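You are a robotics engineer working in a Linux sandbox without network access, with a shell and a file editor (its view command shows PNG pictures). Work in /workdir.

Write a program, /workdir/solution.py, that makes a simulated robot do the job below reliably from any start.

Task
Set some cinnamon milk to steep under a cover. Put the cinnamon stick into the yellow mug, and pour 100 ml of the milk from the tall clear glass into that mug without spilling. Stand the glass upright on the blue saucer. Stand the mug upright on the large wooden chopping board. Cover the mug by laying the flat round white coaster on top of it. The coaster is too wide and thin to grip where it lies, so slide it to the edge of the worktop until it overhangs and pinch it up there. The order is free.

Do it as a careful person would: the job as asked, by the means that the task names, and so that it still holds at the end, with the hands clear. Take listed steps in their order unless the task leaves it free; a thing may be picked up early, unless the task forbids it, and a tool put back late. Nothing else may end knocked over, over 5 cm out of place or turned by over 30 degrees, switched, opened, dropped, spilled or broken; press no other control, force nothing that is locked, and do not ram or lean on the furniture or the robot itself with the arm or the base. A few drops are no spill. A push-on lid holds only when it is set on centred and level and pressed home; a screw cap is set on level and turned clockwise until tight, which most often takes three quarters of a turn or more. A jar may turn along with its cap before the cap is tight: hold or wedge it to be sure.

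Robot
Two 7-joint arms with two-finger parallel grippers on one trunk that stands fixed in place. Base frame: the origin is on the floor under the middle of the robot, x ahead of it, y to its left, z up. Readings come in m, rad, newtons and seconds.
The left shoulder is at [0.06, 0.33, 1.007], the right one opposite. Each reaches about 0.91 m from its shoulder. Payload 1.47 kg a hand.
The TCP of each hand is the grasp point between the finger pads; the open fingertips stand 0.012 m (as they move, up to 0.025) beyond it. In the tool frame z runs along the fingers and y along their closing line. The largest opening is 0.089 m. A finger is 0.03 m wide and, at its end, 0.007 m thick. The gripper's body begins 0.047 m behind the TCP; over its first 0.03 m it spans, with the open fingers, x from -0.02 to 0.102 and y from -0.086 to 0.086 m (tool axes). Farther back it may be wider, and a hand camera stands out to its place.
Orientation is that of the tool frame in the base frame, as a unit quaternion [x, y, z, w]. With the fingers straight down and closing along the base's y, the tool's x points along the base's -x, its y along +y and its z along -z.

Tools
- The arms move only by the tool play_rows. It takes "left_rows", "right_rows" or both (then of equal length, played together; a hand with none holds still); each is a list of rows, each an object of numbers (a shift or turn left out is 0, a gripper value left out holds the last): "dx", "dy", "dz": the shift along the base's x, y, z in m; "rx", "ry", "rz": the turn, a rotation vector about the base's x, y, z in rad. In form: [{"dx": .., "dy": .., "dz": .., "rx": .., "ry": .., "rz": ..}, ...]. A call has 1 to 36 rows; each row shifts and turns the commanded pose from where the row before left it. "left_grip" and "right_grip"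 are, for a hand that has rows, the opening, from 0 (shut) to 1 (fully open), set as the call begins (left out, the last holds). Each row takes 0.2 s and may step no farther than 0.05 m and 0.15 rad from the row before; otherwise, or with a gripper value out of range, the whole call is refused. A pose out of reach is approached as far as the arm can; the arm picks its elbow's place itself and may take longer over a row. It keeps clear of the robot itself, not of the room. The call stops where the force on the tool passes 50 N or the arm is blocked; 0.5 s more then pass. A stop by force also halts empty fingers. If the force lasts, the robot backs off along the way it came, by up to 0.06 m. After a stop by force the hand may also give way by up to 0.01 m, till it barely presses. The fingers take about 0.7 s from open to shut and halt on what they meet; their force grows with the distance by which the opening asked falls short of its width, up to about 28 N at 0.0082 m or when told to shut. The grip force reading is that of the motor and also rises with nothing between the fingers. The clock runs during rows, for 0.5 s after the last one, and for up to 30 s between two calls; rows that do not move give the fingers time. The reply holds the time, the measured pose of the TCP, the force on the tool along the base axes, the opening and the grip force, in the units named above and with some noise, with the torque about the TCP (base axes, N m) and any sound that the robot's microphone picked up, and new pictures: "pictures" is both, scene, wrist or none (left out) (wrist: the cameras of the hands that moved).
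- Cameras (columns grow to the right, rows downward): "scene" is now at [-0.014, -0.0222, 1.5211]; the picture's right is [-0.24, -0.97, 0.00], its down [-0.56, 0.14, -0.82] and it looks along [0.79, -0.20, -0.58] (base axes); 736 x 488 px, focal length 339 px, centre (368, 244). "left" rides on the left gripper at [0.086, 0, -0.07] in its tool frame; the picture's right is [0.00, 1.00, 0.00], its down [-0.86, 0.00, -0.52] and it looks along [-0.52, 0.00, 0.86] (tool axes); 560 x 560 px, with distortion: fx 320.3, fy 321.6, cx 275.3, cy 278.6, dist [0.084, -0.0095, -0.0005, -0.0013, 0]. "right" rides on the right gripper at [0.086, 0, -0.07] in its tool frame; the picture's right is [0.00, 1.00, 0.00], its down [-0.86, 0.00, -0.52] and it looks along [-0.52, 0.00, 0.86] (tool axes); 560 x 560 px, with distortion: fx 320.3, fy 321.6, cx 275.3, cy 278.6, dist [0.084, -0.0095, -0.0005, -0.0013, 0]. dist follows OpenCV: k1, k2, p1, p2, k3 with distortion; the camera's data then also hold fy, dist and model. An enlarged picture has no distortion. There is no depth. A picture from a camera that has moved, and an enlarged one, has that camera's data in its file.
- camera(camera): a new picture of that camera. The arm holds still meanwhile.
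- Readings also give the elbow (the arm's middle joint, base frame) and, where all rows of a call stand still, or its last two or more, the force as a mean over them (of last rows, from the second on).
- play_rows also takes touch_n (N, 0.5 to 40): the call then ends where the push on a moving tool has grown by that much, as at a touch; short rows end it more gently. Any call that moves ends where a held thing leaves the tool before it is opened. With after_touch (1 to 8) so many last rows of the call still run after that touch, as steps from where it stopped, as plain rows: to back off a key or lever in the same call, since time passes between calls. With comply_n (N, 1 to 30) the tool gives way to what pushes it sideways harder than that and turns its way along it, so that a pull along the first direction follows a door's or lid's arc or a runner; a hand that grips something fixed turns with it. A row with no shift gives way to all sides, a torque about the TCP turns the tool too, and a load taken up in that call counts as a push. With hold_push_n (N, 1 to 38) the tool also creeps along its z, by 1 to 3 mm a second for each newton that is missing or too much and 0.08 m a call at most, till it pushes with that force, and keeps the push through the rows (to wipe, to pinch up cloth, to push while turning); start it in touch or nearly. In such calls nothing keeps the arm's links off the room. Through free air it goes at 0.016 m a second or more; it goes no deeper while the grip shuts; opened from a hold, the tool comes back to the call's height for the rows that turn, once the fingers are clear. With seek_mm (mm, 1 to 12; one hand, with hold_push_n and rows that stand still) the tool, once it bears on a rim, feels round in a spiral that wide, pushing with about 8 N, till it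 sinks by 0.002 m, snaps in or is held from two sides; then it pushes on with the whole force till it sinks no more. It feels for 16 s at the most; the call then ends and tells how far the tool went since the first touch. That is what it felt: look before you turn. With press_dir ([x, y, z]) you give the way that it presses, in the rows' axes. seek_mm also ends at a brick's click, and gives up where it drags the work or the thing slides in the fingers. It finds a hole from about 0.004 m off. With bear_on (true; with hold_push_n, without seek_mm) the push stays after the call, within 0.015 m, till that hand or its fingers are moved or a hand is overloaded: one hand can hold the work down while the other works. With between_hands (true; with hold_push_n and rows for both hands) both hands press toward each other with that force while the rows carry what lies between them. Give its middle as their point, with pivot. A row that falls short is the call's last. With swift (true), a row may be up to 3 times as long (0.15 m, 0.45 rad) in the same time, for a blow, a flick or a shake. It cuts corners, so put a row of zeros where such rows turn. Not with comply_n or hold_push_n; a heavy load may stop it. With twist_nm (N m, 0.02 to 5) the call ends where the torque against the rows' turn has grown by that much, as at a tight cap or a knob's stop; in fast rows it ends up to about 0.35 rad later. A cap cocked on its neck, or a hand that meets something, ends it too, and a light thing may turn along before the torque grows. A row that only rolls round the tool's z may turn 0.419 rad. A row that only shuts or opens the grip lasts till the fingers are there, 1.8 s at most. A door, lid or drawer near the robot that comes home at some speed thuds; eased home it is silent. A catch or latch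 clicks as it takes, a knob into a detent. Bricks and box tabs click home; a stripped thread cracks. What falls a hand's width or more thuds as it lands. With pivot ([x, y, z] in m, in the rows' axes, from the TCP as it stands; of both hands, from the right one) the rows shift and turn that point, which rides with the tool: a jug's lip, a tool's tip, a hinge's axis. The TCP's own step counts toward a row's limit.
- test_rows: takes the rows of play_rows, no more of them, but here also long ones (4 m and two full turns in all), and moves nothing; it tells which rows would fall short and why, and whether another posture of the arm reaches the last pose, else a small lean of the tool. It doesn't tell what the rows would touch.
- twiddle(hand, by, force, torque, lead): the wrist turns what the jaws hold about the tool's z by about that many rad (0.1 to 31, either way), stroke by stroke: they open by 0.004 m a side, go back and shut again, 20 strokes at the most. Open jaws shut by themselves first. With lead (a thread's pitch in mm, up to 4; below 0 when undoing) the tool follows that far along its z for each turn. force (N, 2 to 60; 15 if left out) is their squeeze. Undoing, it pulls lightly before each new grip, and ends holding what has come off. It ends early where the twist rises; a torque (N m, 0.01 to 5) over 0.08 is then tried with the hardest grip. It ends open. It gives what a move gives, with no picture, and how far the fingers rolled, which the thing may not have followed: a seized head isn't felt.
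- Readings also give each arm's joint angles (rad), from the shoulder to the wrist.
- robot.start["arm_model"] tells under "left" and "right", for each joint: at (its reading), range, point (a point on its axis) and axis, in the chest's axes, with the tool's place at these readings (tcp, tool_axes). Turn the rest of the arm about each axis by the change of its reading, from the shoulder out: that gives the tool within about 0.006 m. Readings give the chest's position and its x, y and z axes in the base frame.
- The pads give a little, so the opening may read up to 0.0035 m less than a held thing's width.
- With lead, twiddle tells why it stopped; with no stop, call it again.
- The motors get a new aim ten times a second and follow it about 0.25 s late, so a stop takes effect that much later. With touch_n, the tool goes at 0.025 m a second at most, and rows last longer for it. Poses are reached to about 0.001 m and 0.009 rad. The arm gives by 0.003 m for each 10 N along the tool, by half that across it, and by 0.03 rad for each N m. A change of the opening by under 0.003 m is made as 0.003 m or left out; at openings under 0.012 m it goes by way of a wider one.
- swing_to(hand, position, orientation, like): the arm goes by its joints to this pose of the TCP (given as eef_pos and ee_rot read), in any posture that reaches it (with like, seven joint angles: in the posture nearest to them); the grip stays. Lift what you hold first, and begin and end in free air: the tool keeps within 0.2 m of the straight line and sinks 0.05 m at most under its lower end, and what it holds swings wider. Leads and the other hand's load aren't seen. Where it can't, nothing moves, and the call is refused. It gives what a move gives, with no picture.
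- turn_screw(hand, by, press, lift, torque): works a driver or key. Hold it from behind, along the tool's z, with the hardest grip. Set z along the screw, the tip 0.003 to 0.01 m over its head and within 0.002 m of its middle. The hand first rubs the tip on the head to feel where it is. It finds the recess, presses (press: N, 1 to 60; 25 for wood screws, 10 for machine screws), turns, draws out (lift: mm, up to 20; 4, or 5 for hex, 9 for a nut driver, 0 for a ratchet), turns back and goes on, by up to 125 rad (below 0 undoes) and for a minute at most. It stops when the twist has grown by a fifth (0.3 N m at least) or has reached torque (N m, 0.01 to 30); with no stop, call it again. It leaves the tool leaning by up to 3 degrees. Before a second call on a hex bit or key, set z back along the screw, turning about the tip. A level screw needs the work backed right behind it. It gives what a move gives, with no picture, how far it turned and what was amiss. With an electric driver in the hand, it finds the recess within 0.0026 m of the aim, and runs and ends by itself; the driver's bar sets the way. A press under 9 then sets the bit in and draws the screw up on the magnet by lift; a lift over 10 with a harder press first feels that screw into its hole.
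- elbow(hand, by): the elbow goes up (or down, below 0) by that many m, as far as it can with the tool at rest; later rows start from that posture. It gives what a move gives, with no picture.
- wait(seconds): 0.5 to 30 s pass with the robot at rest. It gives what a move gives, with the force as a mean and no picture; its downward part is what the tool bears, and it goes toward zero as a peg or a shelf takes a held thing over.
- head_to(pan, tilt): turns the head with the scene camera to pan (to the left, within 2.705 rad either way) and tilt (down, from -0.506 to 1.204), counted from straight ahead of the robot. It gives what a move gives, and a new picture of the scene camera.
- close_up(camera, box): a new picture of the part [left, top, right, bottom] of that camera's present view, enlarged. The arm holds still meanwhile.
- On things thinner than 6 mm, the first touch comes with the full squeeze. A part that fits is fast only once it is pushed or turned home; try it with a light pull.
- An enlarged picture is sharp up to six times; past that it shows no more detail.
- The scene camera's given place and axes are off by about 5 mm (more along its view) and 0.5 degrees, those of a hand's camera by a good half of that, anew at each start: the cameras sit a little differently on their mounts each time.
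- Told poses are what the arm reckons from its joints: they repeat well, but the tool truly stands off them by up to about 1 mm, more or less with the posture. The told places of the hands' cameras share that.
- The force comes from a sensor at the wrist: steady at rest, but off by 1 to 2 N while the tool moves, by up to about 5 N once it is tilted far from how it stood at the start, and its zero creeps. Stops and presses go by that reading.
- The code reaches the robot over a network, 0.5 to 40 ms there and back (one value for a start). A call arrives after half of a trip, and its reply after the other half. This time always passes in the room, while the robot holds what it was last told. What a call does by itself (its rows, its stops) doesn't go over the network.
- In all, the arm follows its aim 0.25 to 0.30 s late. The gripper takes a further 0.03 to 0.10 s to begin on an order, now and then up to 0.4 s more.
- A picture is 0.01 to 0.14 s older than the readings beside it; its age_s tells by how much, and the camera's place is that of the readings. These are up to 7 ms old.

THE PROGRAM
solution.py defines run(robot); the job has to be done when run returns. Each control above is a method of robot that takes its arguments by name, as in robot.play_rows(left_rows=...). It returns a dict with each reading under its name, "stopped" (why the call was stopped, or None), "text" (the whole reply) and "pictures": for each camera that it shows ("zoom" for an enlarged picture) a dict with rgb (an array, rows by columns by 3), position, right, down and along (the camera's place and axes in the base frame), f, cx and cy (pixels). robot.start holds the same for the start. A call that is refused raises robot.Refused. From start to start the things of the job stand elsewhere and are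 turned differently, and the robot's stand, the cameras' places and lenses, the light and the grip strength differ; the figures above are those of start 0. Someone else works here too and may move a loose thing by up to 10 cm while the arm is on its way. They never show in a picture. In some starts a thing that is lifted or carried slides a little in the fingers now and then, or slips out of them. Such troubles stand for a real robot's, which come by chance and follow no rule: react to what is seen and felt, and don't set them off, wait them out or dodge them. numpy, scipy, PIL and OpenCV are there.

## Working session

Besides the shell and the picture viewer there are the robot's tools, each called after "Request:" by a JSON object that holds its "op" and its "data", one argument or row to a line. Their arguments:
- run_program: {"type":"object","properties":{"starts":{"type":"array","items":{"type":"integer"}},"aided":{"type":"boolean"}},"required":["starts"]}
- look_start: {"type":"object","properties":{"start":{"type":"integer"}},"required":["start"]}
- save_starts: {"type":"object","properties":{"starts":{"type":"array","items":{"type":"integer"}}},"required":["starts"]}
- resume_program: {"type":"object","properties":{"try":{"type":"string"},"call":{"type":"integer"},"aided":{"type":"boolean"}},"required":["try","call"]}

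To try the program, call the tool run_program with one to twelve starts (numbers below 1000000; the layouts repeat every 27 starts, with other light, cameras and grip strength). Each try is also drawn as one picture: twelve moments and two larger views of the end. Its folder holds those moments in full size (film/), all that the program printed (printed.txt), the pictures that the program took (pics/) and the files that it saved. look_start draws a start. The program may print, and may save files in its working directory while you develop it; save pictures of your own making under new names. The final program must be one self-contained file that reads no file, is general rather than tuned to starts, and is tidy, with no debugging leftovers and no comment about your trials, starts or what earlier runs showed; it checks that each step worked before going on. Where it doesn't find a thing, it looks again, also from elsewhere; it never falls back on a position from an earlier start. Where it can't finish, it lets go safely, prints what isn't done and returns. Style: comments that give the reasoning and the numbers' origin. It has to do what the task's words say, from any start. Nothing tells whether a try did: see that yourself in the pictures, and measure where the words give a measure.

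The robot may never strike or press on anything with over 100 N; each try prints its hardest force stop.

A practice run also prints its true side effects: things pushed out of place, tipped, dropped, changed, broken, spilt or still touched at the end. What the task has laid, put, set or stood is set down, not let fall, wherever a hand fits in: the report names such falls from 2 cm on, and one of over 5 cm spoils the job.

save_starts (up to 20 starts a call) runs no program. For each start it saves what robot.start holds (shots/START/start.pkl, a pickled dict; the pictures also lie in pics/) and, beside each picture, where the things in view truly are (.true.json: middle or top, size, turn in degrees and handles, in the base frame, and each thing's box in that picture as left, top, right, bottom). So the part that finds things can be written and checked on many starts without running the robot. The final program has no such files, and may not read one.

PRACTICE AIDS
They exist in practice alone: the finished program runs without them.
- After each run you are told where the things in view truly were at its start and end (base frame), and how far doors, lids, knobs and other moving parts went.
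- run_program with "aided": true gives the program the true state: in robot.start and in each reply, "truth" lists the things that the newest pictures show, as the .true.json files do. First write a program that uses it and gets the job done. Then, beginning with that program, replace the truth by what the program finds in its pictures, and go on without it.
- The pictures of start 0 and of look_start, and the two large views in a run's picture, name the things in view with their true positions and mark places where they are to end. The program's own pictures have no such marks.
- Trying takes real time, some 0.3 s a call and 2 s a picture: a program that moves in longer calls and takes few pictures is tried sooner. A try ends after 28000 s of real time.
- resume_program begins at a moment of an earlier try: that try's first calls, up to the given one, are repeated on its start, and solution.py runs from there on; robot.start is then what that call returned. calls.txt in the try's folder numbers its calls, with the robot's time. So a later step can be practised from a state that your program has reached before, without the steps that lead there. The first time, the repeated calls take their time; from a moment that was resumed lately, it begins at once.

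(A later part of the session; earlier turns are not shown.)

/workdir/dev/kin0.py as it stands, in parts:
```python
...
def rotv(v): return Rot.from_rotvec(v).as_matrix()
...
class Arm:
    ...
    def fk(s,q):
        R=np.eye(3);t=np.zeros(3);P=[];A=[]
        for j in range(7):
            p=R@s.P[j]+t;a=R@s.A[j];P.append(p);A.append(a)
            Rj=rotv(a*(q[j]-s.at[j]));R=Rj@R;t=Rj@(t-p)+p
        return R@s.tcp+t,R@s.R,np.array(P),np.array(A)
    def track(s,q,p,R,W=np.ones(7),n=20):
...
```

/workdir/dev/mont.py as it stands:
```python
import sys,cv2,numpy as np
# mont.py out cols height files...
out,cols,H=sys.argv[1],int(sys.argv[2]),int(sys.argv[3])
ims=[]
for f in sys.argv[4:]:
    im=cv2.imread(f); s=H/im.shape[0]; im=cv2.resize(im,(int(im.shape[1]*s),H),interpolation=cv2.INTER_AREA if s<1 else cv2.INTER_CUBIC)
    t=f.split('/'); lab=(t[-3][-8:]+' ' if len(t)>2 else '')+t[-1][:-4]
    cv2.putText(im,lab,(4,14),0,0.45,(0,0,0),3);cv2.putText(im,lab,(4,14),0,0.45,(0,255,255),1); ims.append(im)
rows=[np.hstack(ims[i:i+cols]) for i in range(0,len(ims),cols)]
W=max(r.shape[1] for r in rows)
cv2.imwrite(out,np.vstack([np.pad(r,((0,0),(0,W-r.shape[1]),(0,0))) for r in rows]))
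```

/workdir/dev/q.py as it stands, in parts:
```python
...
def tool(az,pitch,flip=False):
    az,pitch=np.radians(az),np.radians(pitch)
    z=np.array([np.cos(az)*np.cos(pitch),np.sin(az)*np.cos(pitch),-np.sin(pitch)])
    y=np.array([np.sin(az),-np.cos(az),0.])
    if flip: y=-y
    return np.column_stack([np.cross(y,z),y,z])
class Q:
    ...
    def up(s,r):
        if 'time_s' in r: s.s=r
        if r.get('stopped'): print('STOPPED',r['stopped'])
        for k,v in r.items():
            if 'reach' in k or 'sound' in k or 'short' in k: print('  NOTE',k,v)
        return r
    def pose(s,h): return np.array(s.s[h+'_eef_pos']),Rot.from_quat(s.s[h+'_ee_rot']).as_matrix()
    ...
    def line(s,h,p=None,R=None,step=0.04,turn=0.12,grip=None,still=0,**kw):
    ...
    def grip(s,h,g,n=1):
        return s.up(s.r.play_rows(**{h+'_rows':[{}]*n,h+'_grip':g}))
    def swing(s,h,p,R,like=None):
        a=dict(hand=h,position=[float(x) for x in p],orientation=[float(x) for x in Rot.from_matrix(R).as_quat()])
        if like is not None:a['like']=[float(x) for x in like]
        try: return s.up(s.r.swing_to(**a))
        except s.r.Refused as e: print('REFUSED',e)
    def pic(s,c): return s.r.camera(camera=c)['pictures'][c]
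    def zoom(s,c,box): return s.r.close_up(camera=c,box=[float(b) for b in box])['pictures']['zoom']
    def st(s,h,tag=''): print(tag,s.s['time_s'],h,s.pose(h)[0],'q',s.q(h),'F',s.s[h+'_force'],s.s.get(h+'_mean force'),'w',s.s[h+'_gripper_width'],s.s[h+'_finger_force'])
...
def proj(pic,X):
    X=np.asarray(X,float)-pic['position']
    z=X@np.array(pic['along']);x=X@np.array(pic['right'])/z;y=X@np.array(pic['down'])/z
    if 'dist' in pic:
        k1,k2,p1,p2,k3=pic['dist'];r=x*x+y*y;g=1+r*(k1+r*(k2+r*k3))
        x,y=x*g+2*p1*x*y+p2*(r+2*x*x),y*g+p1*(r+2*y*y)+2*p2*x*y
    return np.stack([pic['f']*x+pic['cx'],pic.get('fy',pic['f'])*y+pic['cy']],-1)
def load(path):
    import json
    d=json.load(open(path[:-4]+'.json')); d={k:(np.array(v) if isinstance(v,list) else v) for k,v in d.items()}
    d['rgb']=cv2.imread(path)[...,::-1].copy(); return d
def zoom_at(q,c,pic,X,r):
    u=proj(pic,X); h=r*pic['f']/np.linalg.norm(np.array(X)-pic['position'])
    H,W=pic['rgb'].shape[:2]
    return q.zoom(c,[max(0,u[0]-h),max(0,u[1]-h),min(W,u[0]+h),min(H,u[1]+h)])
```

View /workdir/v/a.png

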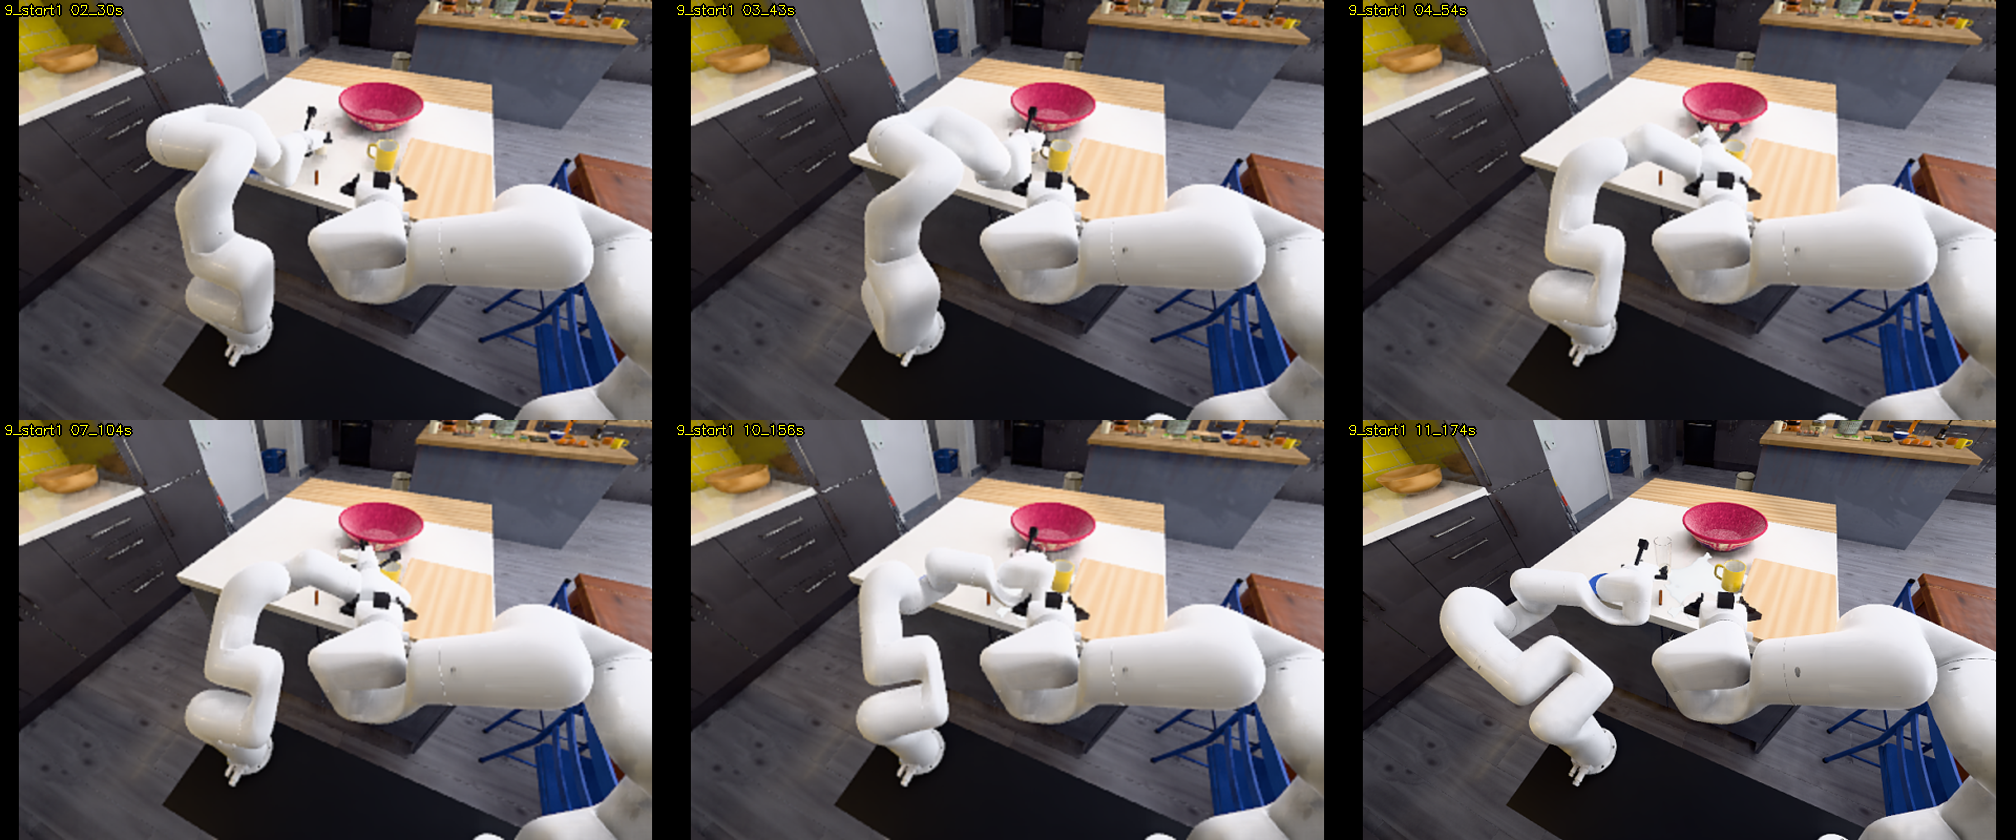

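```bash
cd /workdir/dev; cat > ../solution.py <<'E'
import sys,time; sys.path.insert(0,'/workdir/dev')
from q import *
def run(robot):
    q=Q(robot)
    L=Arm(robot.start,'left');Rr=Arm(robot.start,'right')
    def sw(h,p,R,seed):
        A=L if h=='left' else Rr
        qq=A.track(np.array(seed,float),np.array(p),R); q.swing(h,p,R,qq)
    def w(tag,s=1):
        r=q.up(robot.wait(seconds=s)); print(tag,r['time_s'],r['left_eef_pos'][2],r['left_mean force'],r['left_ft_torque'],r['left_gripper_width'],r['left_finger_force'])
    def truth(n):
        r=robot.play_rows(left_rows=[{}],pictures='wrist')
        t=[t for t in r['truth'] if t['name']==n]; print('   ',t and (t[0]['centre'],t[0]['tilt']))
        return t and t[0]
    g=np.array([0.712,0.396,0.91]); m=np.array([0.7302,0.1366,0.91])
    R=tool(0,20); P=g+[-0.004,0,0.085]
    sw('left',P+[-0.10,0,0.10],R,[0,0,0,2.2,0,-0.2,0])
    q.line('left',P+[-0.09,0,0.0],R,still=2); t=truth('tall glass')
    P=np.r_[t['centre'][:2],0.91]+[-0.004,0,0.085]
    q.line('left',P+[-0.09,0,0.0],R)
    q.line('left',P,R,step=0.02,still=2);w('around')
    q.grip('left',0.0);w('shut');truth('tall glass')
    q.line('left',P+[0,0,0.01],step=0.005);w('lifted');truth('tall glass')
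    q.line('left',P+[0,0,0.02],step=0.005);w('lifted');truth('tall glass')
    q.line('left',P+[0,0,0.06],step=0.01);w('lifted');truth('tall glass')
    q.line('left',P+[0,-0.08,0.06],step=0.02);w('lifted');truth('tall glass')
    q.line('left',P+[0,0,0.06],step=0.02);w('lifted');truth('tall glass')
    q.line('left',P+[0,0,-0.01],step=0.004,touch_n=3);w('down');truth('tall glass')
    q.grip('left',1.0)
E
```

```text
(no output)
```

Request:
{"op": "run_program", "data": {
  "starts": [1,28,55,82],
  "aided": true
}}

```text
start 1: the program ran to its end; ended at 41 s after 28 calls; force stops 0; side effects: none; picture: runs/010_start1/film.png
truly, at the start (base frame, m): cinnamon stick middle [0.564, 0.344, 0.915], turned 24.0 degrees; yellow mug middle [0.732, 0.154, 0.956], turned 84.0 degrees; tall glass middle [0.712, 0.396, 0.98], turned 106.0 degrees; saucer middle [0.544, 0.568, 0.919], turned -177.0 degrees; large chopping board top [0.715, -0.085, 0.928], turned 0.0 degrees; coaster middle [0.59, 0.194, 0.913], turned -78.0 degrees
truly, at the end (base frame, m): cinnamon stick middle [0.564, 0.344, 0.915], turned 24.0 degrees; yellow mug middle [0.732, 0.154, 0.956], turned 84.0 degrees; tall glass middle [0.713, 0.396, 0.98], turned 106.0 degrees; saucer middle [0.544, 0.568, 0.919], turned -177.0 degrees; large chopping board top [0.715, -0.085, 0.928], turned 0.0 degrees; coaster middle [0.59, 0.194, 0.913], turned -78.0 degrees; woven basket middle [1.05, 0.25, 0.962], turned 33.0 degrees
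truly, parts that move: island top drawer slides from 0 (shut) to 430 (open) mm: 0 at the start, 0 to 0 on the way, 0 at the end
    ([0.712, 0.396, 0.98], 0)
around 10.9 0.9948 [-0.26, -1.08, 2.2] [0.06, 0.3, 0.17] 0.0888 0.1
shut 14.2 0.9949 [-0.23, -1.09, 2.33] [0.06, 0.3, 0.12] 0.0579 24.5
    ([0.712, 0.396, 0.98], 0)
lifted 17.8 1.0048 [-0.16, -1.06, -1.88] [0.05, 0.29, 0.14] 0.0579 24.5
    ([0.712, 0.396, 0.99], 0)
lifted 21.3 1.0147 [-0.15, -0.99, -1.64] [0.05, 0.33, 0.16] 0.0579 24.5
    ([0.712, 0.396, 1.0], 0)
lifted 25.2 1.0552 [-0.02, -1.02, -1.9] [0.05, 0.31, 0.15] 0.0579 24.4
    ([0.711, 0.396, 1.04], 0)
lifted 29.0 1.0553 [-0.14, -1.08, -1.66] [0.05, 0.33, 0.16] 0.0579 24.3
    ([0.712, 0.316, 1.04], 0)
lifted 32.8 1.0549 [-0.05, -1.07, -1.71] [0.06, 0.32, 0.15] 0.0579 24.9
    ([0.712, 0.396, 1.04], 0)
STOPPED stopped in row 18 (left hand): the force on the tool changed by as much as was asked; the commanded pose now lies on the row's line, as far along as the tool got
down 39.2 0.995 [-0.09, -1.18, -0.76] [0.04, 0.33, 0.16] 0.0579 24.4
    ([0.713, 0.396, 0.98], 0)

start 28: the program ran to its end; ended at 39 s after 28 calls; force stops 0; side effects: none; picture: runs/010_start28/film.png
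truly, at the start (base frame, m): cinnamon stick middle [0.564, 0.344, 0.915], turned 24.0 degrees; yellow mug middle [0.732, 0.154, 0.956], turned 84.0 degrees; tall glass middle [0.712, 0.396, 0.98], turned 106.0 degrees; saucer middle [0.544, 0.568, 0.919], turned -177.0 degrees; large chopping board top [0.715, -0.085, 0.928], turned 0.0 degrees; coaster middle [0.59, 0.194, 0.913], turned -78.0 degrees
truly, at the end (base frame, m): cinnamon stick middle [0.564, 0.344, 0.915], turned 24.0 degrees; yellow mug middle [0.732, 0.154, 0.956], turned 84.0 degrees; tall glass middle [0.711, 0.397, 0.98], turned 108.0 degrees; saucer middle [0.544, 0.568, 0.919], turned -177.0 degrees; large chopping board top [0.715, -0.085, 0.928], turned 0.0 degrees; coaster middle [0.59, 0.194, 0.913], turned -78.0 degrees; woven basket middle [1.05, 0.25, 0.962], turned 33.0 degrees
truly, parts that move: island top drawer slides from 0 (shut) to 430 (open) mm: 0 at the start, 0 to 0 on the way, 0 at the end
    ([0.712, 0.396, 0.98], 0)
around 10.4 0.9952 [0.19, -0.38, -0.5] [0.0, -0.05, 0.02] 0.0887 0.1
shut 13.6 0.9952 [0.23, -0.32, -0.43] [-0.02, -0.03, -0.01] 0.058 23.9
    ([0.712, 0.396, 0.98], 0)
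lifted 16.9 1.0047 [0.31, -0.2, -4.36] [0.01, 0.0, 0.01] 0.058 23.9
    ([0.712, 0.396, 0.989], 0)
lifted 20.3 1.0146 [0.16, -0.3, -4.41] [0.01, 0.01, 0.03] 0.058 24.0
    ([0.711, 0.396, 0.999], 0)
lifted 24.1 1.0555 [0.31, -0.27, -4.23] [0.0, 0.06, 0.01] 0.058 23.6
    ([0.711, 0.397, 1.04], 0)
lifted 28.1 1.0552 [0.27, -0.2, -4.3] [0.0, 0.02, 0.03] 0.058 24.2
    ([0.711, 0.317, 1.04], 0)
lifted 31.7 1.0546 [0.31, -0.31, -4.33] [0.02, 0.04, 0.05] 0.058 23.6
    ([0.711, 0.397, 1.034], 0)
STOPPED stopped in row 16 (left hand): the force on the tool changed by as much as was asked; the commanded pose now lies on the row's line, as far along as the tool got
down 37.7 1.0007 [0.52, -0.39, -3.77] [-0.01, 0.01, 0.0] 0.058 23.8
    ([0.712, 0.397, 0.98], 0)

start 55: the program ran to its end; ended at 40 s after 28 calls; force stops 0; side effects: none; picture: runs/010_start55/film.png
truly, at the start (base frame, m): cinnamon stick middle [0.564, 0.344, 0.915], turned 24.0 degrees; yellow mug middle [0.732, 0.154, 0.956], turned 84.0 degrees; tall glass middle [0.712, 0.396, 0.98], turned 106.0 degrees; saucer middle [0.544, 0.568, 0.919], turned -177.0 degrees; large chopping board top [0.715, -0.085, 0.928], turned 0.0 degrees; coaster middle [0.59, 0.194, 0.913], turned -78.0 degrees
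truly, at the end (base frame, m): cinnamon stick middle [0.564, 0.344, 0.915], turned 24.0 degrees; yellow mug middle [0.732, 0.154, 0.956], turned 84.0 degrees; tall glass middle [0.712, 0.397, 0.98], turned 106.0 degrees; saucer middle [0.544, 0.568, 0.919], turned -177.0 degrees; large chopping board top [0.715, -0.085, 0.928], turned 0.0 degrees; coaster middle [0.59, 0.194, 0.913], turned -78.0 degrees; woven basket middle [1.05, 0.25, 0.962], turned 33.0 degrees
truly, parts that move: island top drawer slides from 0 (shut) to 430 (open) mm: 0 at the start, 0 to 0 on the way, 0 at the end
    ([0.712, 0.396, 0.98], 0)
around 10.4 0.995 [-0.75, -0.05, -0.43] [-0.06, -0.11, -0.01] 0.0889 0.0
shut 13.7 0.9952 [-0.53, -0.89, -0.29] [-0.21, -0.17, 0.0] 0.0581 26.7
    ([0.712, 0.396, 0.98], 0)
lifted 16.9 1.0043 [-1.0, -0.36, -4.39] [-0.03, -0.12, 0.04] 0.0581 27.2
    ([0.712, 0.396, 0.989], 1)
lifted 20.3 1.0156 [-0.81, -0.45, -4.33] [-0.04, -0.11, 0.04] 0.0581 27.1
    ([0.712, 0.396, 1.001], 1)
lifted 24.0 1.0548 [-0.94, -0.33, -4.32] [-0.05, -0.12, 0.01] 0.0581 26.8
    ([0.712, 0.397, 1.04], 1)
lifted 27.9 1.0548 [-0.87, -0.37, -4.15] [-0.04, -0.09, 0.02] 0.0581 27.1
    ([0.711, 0.315, 1.04], 1)
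lifted 31.8 1.0545 [-0.86, -0.43, -4.1] [-0.04, -0.08, 0.04] 0.0581 27.0
    ([0.711, 0.396, 1.04], 1)
STOPPED stopped in row 18 (left hand): the force on the tool changed by as much as was asked; the commanded pose now lies on the row's line, as far along as the tool got
down 38.2 0.9953 [-0.77, -0.49, -3.37] [-0.05, -0.07, 0.03] 0.0581 26.6
    ([0.712, 0.397, 0.98], 1)

start 82: the program ran to its end; ended at 40 s after 28 calls; force stops 0; side effects: none; picture: runs/010_start82/film.png
truly, at the start (base frame, m): cinnamon stick middle [0.564, 0.344, 0.915], turned 24.0 degrees; yellow mug middle [0.732, 0.154, 0.956], turned 84.0 degrees; tall glass middle [0.712, 0.396, 0.98], turned 106.0 degrees; saucer middle [0.544, 0.568, 0.919], turned -177.0 degrees; large chopping board top [0.715, -0.085, 0.928], turned 0.0 degrees; coaster middle [0.59, 0.194, 0.913], turned -78.0 degrees; large chopping board middle [0.715, -0.085, 0.919], turned 0.0 degrees
truly, at the end (base frame, m): cinnamon stick middle [0.564, 0.344, 0.915], turned 24.0 degrees; yellow mug middle [0.732, 0.154, 0.956], turned 84.0 degrees; tall glass middle [0.712, 0.397, 0.98], turned 106.0 degrees; saucer middle [0.544, 0.568, 0.919], turned -177.0 degrees; large chopping board top [0.715, -0.085, 0.928], turned 0.0 degrees; coaster middle [0.59, 0.194, 0.913], turned -78.0 degrees; woven basket middle [1.05, 0.25, 0.962], turned 33.0 degrees; large chopping board middle [0.715, -0.085, 0.919], turned 0.0 degrees
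truly, parts that move: island top drawer slides from 0 (shut) to 430 (open) mm: 0 at the start, 0 to 0 on the way, 0 at the end
    ([0.712, 0.396, 0.98], 0)
around 10.4 0.995 [-0.57, -0.72, 0.9] [0.04, 0.1, 0.09] 0.0888 0.1
shut 13.6 0.9951 [-0.3, -1.32, 1.19] [-0.11, 0.05, 0.12] 0.058 27.7
    ([0.712, 0.396, 0.98], 0)
lifted 16.8 1.0041 [-0.61, -0.64, -3.07] [0.04, 0.1, 0.1] 0.058 27.9
    ([0.712, 0.397, 0.989], 1)
lifted 20.2 1.0154 [-0.49, -0.58, -2.81] [0.04, 0.12, 0.09] 0.058 28.1
    ([0.713, 0.396, 1.0], 1)
lifted 23.8 1.0546 [-0.6, -0.65, -2.88] [0.04, 0.1, 0.09] 0.058 27.2
    ([0.711, 0.397, 1.039], 1)
lifted 27.6 1.0555 [-0.57, -0.47, -2.93] [0.03, 0.13, 0.05] 0.058 28.0
    ([0.712, 0.316, 1.041], 1)
lifted 31.5 1.0546 [-0.56, -0.82, -2.94] [0.05, 0.11, 0.12] 0.058 27.5
    ([0.713, 0.397, 1.04], 1)
STOPPED stopped in row 17 (left hand): the force on the tool changed by as much as was asked; the commanded pose now lies on the row's line, as far along as the tool got
down 37.8 0.9955 [-0.48, -0.52, -2.34] [0.03, 0.1, 0.09] 0.058 27.5
    ([0.713, 0.397, 0.98], 1)
```

```bash
cd /workdir/dev; cat > ../solution.py <<'E'
import sys,time; sys.path.insert(0,'/workdir/dev')
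from q import *
def run(robot):
    q=Q(robot)
    L=Arm(robot.start,'left');Rr=Arm(robot.start,'right')
    def sw(h,p,R,seed):
        A=L if h=='left' else Rr
        qq=A.track(np.array(seed,float),np.array(p),R); q.swing(h,p,R,qq)
    def w(tag,s=1):
        r=q.up(robot.wait(seconds=s)); print(tag,r['time_s'],r['left_mean force'],r['left_gripper_width'],r['left_finger_force'])
    def truth(n):
        r=robot.play_rows(left_rows=[{}],pictures='wrist')
        t=[t for t in r['truth'] if t['name']==n]; print('   ',t)
        return t and t[0]
    g=np.array([0.712,0.396,0.91]); m=np.array([0.7302,0.1366,0.91])
    R=tool(0,20); P=g+[-0.004,0,0.085]
    sw('right',[0.64,-0.06,1.03],tool(55,-5),[0.3,0.4,0,1.7,1.5,1.5,-2])
    sw('left',P+[-0.10,0,0.10],R,[0,0,0,2.2,0,-0.2,0])
    q.line('left',P+[-0.09,0,0.0],R,still=2); p=q.pic('left'); zoom_at(q,'left',p,g+[0,0,.07],0.07)
    q.line('left',P,R,step=0.02,still=2)
    q.grip('left',0.0)
    q.line('left',P+[0,0,0.10],step=0.02,still=2);t=truth('tall glass')
    d=np.array([0,-1.,0]); lipoff=np.array(t['centre'])+[0,0,0.07]+0.032*d-q.pose('left')[0]; print(lipoff)
    def at(th,h,inn):
        T=rotv(np.cross([0,0,1],d)*np.radians(th)); lip=m+[0,0,0.092+h]-d*(0.041-inn)
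        return lip-T@lipoff,T@R
    q.line('left',*at(0,0.13,-0.04),step=0.02)
    q.line('left',*at(25,0.085,0.005),step=0.02,turn=0.08)
    q.line('left',*at(50,0.038,0.032),step=0.02,turn=0.08); w('50');q.st('left');t=truth('tall glass')
    p=q.pic('right')
    for th in range(54,76,2):
        h=0.008+0.034*np.tan(np.radians(90-th))
        q.line('left',*at(th,h,0.032),step=0.01,turn=0.04)
        if th in(62,66,70,74): zoom_at(q,'right',p,m+[0,0.02,0.10],0.08)
        w(str(th),0.5);w(str(th),0.5);w(str(th),1);w(str(th),1.5)
    zoom_at(q,'right',p,m+[0,0.02,0.10],0.08);t=truth('tall glass')
    print(q.pose('left')[1])
    q.line('left',*at(50,0.038,0.032),step=0.02,turn=0.08)
    q.line('left',*at(25,0.085,0.005),step=0.02,turn=0.08)
    q.line('left',*at(0,0.13,-0.04),step=0.02,turn=0.08);q.pic('left')
    q.line('left',P+[0,0,0.05],R,step=0.02)
    r=q.line('left',P+[0,0,-0.005],step=0.004,touch_n=2)
    q.grip('left',1);q.line('left',P+[-0.09,0,0.0],R,still=2); p=q.pic('left'); zoom_at(q,'left',p,g+[0,0,.07],0.07)
    q.line('right',[0.69,0.06,1.10],tool(40,45),still=2);q.pic('right')
E
```

```text
(no output)
```

Request:
{"op": "run_program", "data": {
  "starts": [82],
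  "aided": true
}}

```text
start 82: the program ran to its end; ended at 113 s after 88 calls; force stops 0; side effects: none; picture: runs/011_start82/film.png
truly, at the start (base frame, m): cinnamon stick middle [0.564, 0.344, 0.915], turned 24.0 degrees; yellow mug middle [0.732, 0.154, 0.956], turned 84.0 degrees; tall glass middle [0.712, 0.396, 0.98], turned 106.0 degrees; saucer middle [0.544, 0.568, 0.919], turned -177.0 degrees; large chopping board top [0.715, -0.085, 0.928], turned 0.0 degrees; coaster middle [0.59, 0.194, 0.913], turned -78.0 degrees; large chopping board middle [0.715, -0.085, 0.919], turned 0.0 degrees
truly, at the end (base frame, m): cinnamon stick middle [0.564, 0.344, 0.915], turned 24.0 degrees; yellow mug middle [0.741, 0.132, 0.956], turned 87.0 degrees; tall glass middle [0.711, 0.396, 0.98], turned 107.0 degrees; saucer middle [0.544, 0.568, 0.919], turned -177.0 degrees; large chopping board top [0.715, -0.085, 0.928], turned 0.0 degrees; coaster middle [0.59, 0.194, 0.913], turned -78.0 degrees; large chopping board middle [0.715, -0.085, 0.919], turned 0.0 degrees; woven basket middle [1.05, 0.25, 0.962], turned 33.0 degrees
truly, parts that move: island top drawer slides from 0 (shut) to 430 (open) mm: 0 at the start, 0 to 0 on the way, 0 at the end
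  0.0552]
50 23.8 [-2.28, 0.71, 2.55] 0.0584 27.6
 23.8 left [0.7259 0.209  1.0308] q [ 1.145  0.726 -0.845  1.922  1.068 -0.525 -1.145] F [-2.3, 0.8, 2.9] [-2.28, 0.71, 2.55] w 0.0584 27.6
    [{'name': 'tall glass', 'centre': [0.729, 0.22, 1.021], 'size': [0.064, 0.061, 0.14], 'yaw': 114.0, 'tilt': 49, 'foot_top_z': [0.946, 1.096]}]
54 26.7 [-4.54, 0.83, 7.55] 0.0584 27.7
54 27.7 [-3.03, 1.4, 5.61] 0.0584 28.0
54 29.2 [-2.93, 1.35, 5.57] 0.0584 27.1
54 31.3 [-2.79, 1.28, 5.51] 0.0584 28.2
56 33.0 [-2.25, 0.21, 7.58] 0.0584 27.8
56 34.1 [-2.18, 0.21, 7.56] 0.0584 28.4
56 35.6 [-2.11, 0.2, 7.55] 0.0584 27.8
56 37.6 [-2.01, 0.17, 7.55] 0.0584 27.3
58 39.6 [-3.67, -1.26, 9.67] 0.0584 27.6
58 40.6 [-3.49, -1.08, 9.39] 0.0584 28.3
58 42.1 [-3.4, -1.06, 9.35] 0.0584 28.1
58 44.1 [-3.3, -1.04, 9.34] 0.0584 27.3
60 45.9 [-4.23, -0.64, 12.2] 0.058 27.0
60 46.9 [-4.13, -0.63, 12.14] 0.0584 27.6
60 48.4 [-4.02, -0.61, 12.09] 0.0584 27.7
60 50.5 [-3.89, -0.61, 12.02] 0.0584 27.6
62 52.5 [-5.49, -0.13, 17.0] 0.058 26.9
62 53.5 [-5.37, -0.13, 16.99] 0.058 27.4
62 55.0 [-5.23, -0.13, 16.97] 0.058 27.8
62 57.0 [-5.03, -0.11, 16.94] 0.058 27.5
64 59.0 [-4.42, 0.99, 21.97] 0.058 27.5
64 60.0 [-4.45, 1.01, 21.89] 0.058 27.7
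64 61.5 [-4.52, 1.05, 21.83] 0.058 27.3
64 63.5 [-4.59, 1.1, 21.72] 0.058 27.8
66 65.3 [-5.38, 1.53, 25.28] 0.058 27.5
66 66.3 [-5.44, 1.57, 25.19] 0.058 27.4
66 67.9 [-5.54, 1.61, 25.1] 0.058 27.1
66 69.9 [-5.66, 1.64, 24.96] 0.058 27.3
68 71.7 [-6.65, 2.83, 29.39] 0.058 27.7
68 72.7 [-6.73, 2.91, 29.31] 0.058 27.4
68 74.2 [-6.82, 2.99, 29.21] 0.058 27.6
68 76.2 [-6.96, 3.12, 29.04] 0.058 27.2
70 78.0 [-6.85, 4.45, 32.72] 0.058 27.3
70 79.0 [-6.81, 4.52, 32.64] 0.058 27.7
70 80.6 [-6.77, 4.61, 32.54] 0.058 27.3
70 82.6 [-6.73, 4.74, 32.42] 0.058 27.4
72 84.3 [-8.24, 5.39, 37.58] 0.058 27.0
72 85.4 [-8.2, 5.51, 37.47] 0.058 27.2
72 86.9 [-8.17, 5.7, 37.35] 0.058 27.7
72 88.9 [-8.14, 5.97, 37.15] 0.058 27.1
74 90.8 [-8.49, 8.32, 39.52] 0.058 26.9
74 91.8 [-8.45, 8.38, 39.4] 0.058 27.3
74 93.3 [-8.48, 8.53, 39.26] 0.058 27.2
74 95.4 [-8.5, 8.76, 39.05] 0.058 26.6
    [{'name': 'tall glass', 'centre': [0.729, 0.225, 1.033], 'size': [0.064, 0.061, 0.14], 'yaw': 138.0, 'tilt': 74, 'foot_top_z': [0.976, 1.089]}]
[[ 0.345  -0.0011  0.9386]
 [-0.9037 -0.2708  0.3318]
 [ 0.2538 -0.9626 -0.0944]]
STOPPED stopped in row 14 (left hand): the force on the tool changed by as much as was asked; the commanded pose now lies on the row's line, as far along as the tool got
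```

```bash
cd /workdir; P=runs/011_start82/pics; python3 dev/mont.py v/a.png 5 360 $(ls $P/*.png | grep -v 000_)
```

```text
(no output)
```

View /workdir/v/a.png

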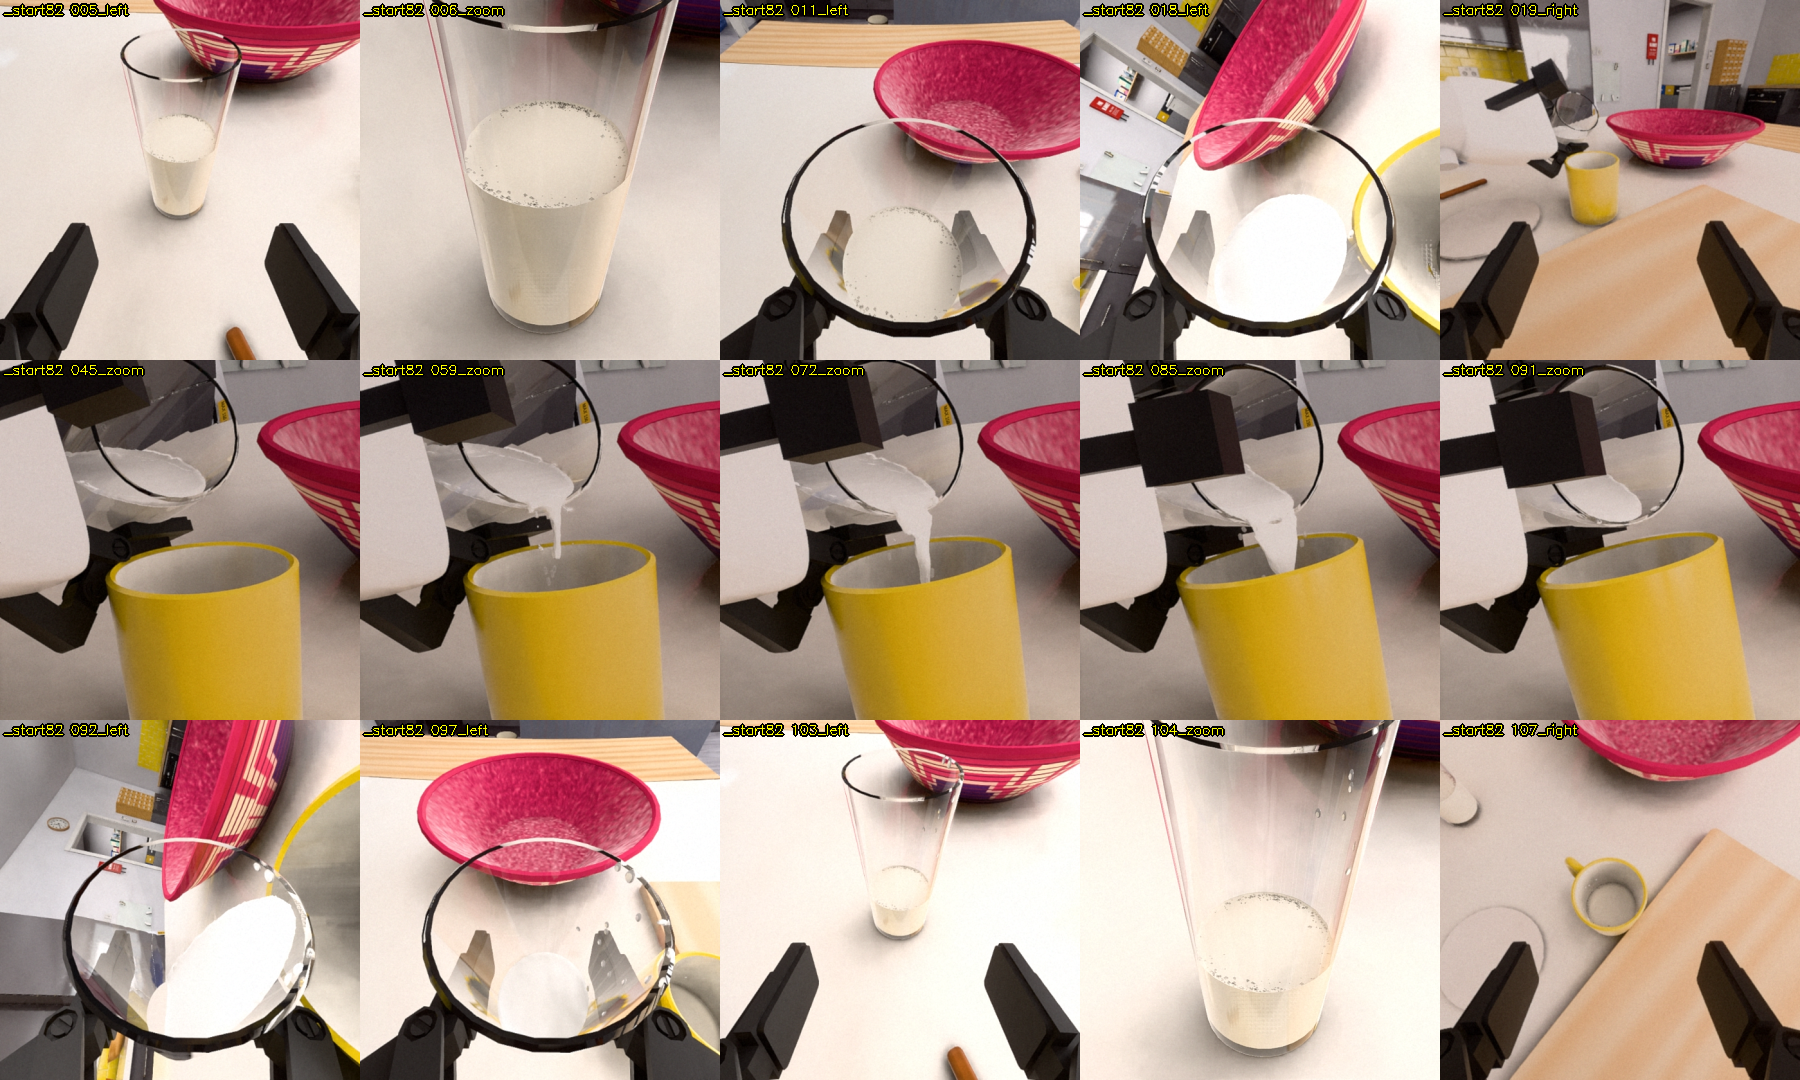

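```bash
cd /workdir/dev; python3 - <<'E'
import pickle
from q import *
s=pickle.load(open('../shots/0/start.pkl','rb'));L=Arm(s,'left')
for q in ([-1.7,-0.1,0,1.7,0,1.5,0],[-1.7,-0.15,0,1.8,0,1.3,0]):
    p,R,P,A=L.fk(np.array(q));print(p,R[:,2],P[3],P[4])
E
cat > ../solution.py <<'E'
import sys,time,pickle; sys.path.insert(0,'/workdir/dev')
from q import *
def run(robot):
    q=Q(robot)
    T={t['name']:t for t in robot.start['truth']}
    park=np.array([-1.7,-0.15,0,1.8,0,1.3,0])
    for h in('left','right'):
        p,R,_,_=Arm(robot.start,h).fk(park); q.swing(h,p,R,park)
    r=q.up(robot.head_to(pan=robot.start['head pan, tilt'][0],tilt=0.72)); T.update({t['name']:t for t in r['truth']})
    pics=[r['pictures']['scene']]
    b=T['large chopping board'];c=np.array(b.get('top',b.get('centre')));a=np.radians(b['yaw'])
    n=np.array([np.cos(a),np.sin(a),0]);v=np.array([-n[1],n[0],0]);c[2]=0.91
    for k in (0.28,0.66):
        X=c+k*v-0.02*n
        r=q.up(robot.head_to(pan=float(np.arctan2(X[1],X[0])),tilt=0.72));p=r['pictures']['scene'];pics.append(p)
        B=np.array([X+i*0.25*v+j*0.25*n for i in(-1,1) for j in(-1,1)]+[X+0.2*n+[0,0,0.15]])
        u=proj(p,B);lo=np.maximum(u.min(0),0);hi=np.minimum(u.max(0),[736,488])
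        pics.append(q.zoom('scene',[*lo,*hi]))
    pickle.dump((pics,T),open('survey.pkl','wb'))
E
```

```text
[0.0015 0.7801 1.128 ] [-0.0054  0.0412 -0.9991] [0.0569 0.3528 1.3039] [0.0125 0.6945 1.3714]
[-0.0016  0.8034  1.1271] [-0.0246  0.1888 -0.9817] [0.0588 0.3381 1.3047] [0.014  0.6827 1.3549]
```

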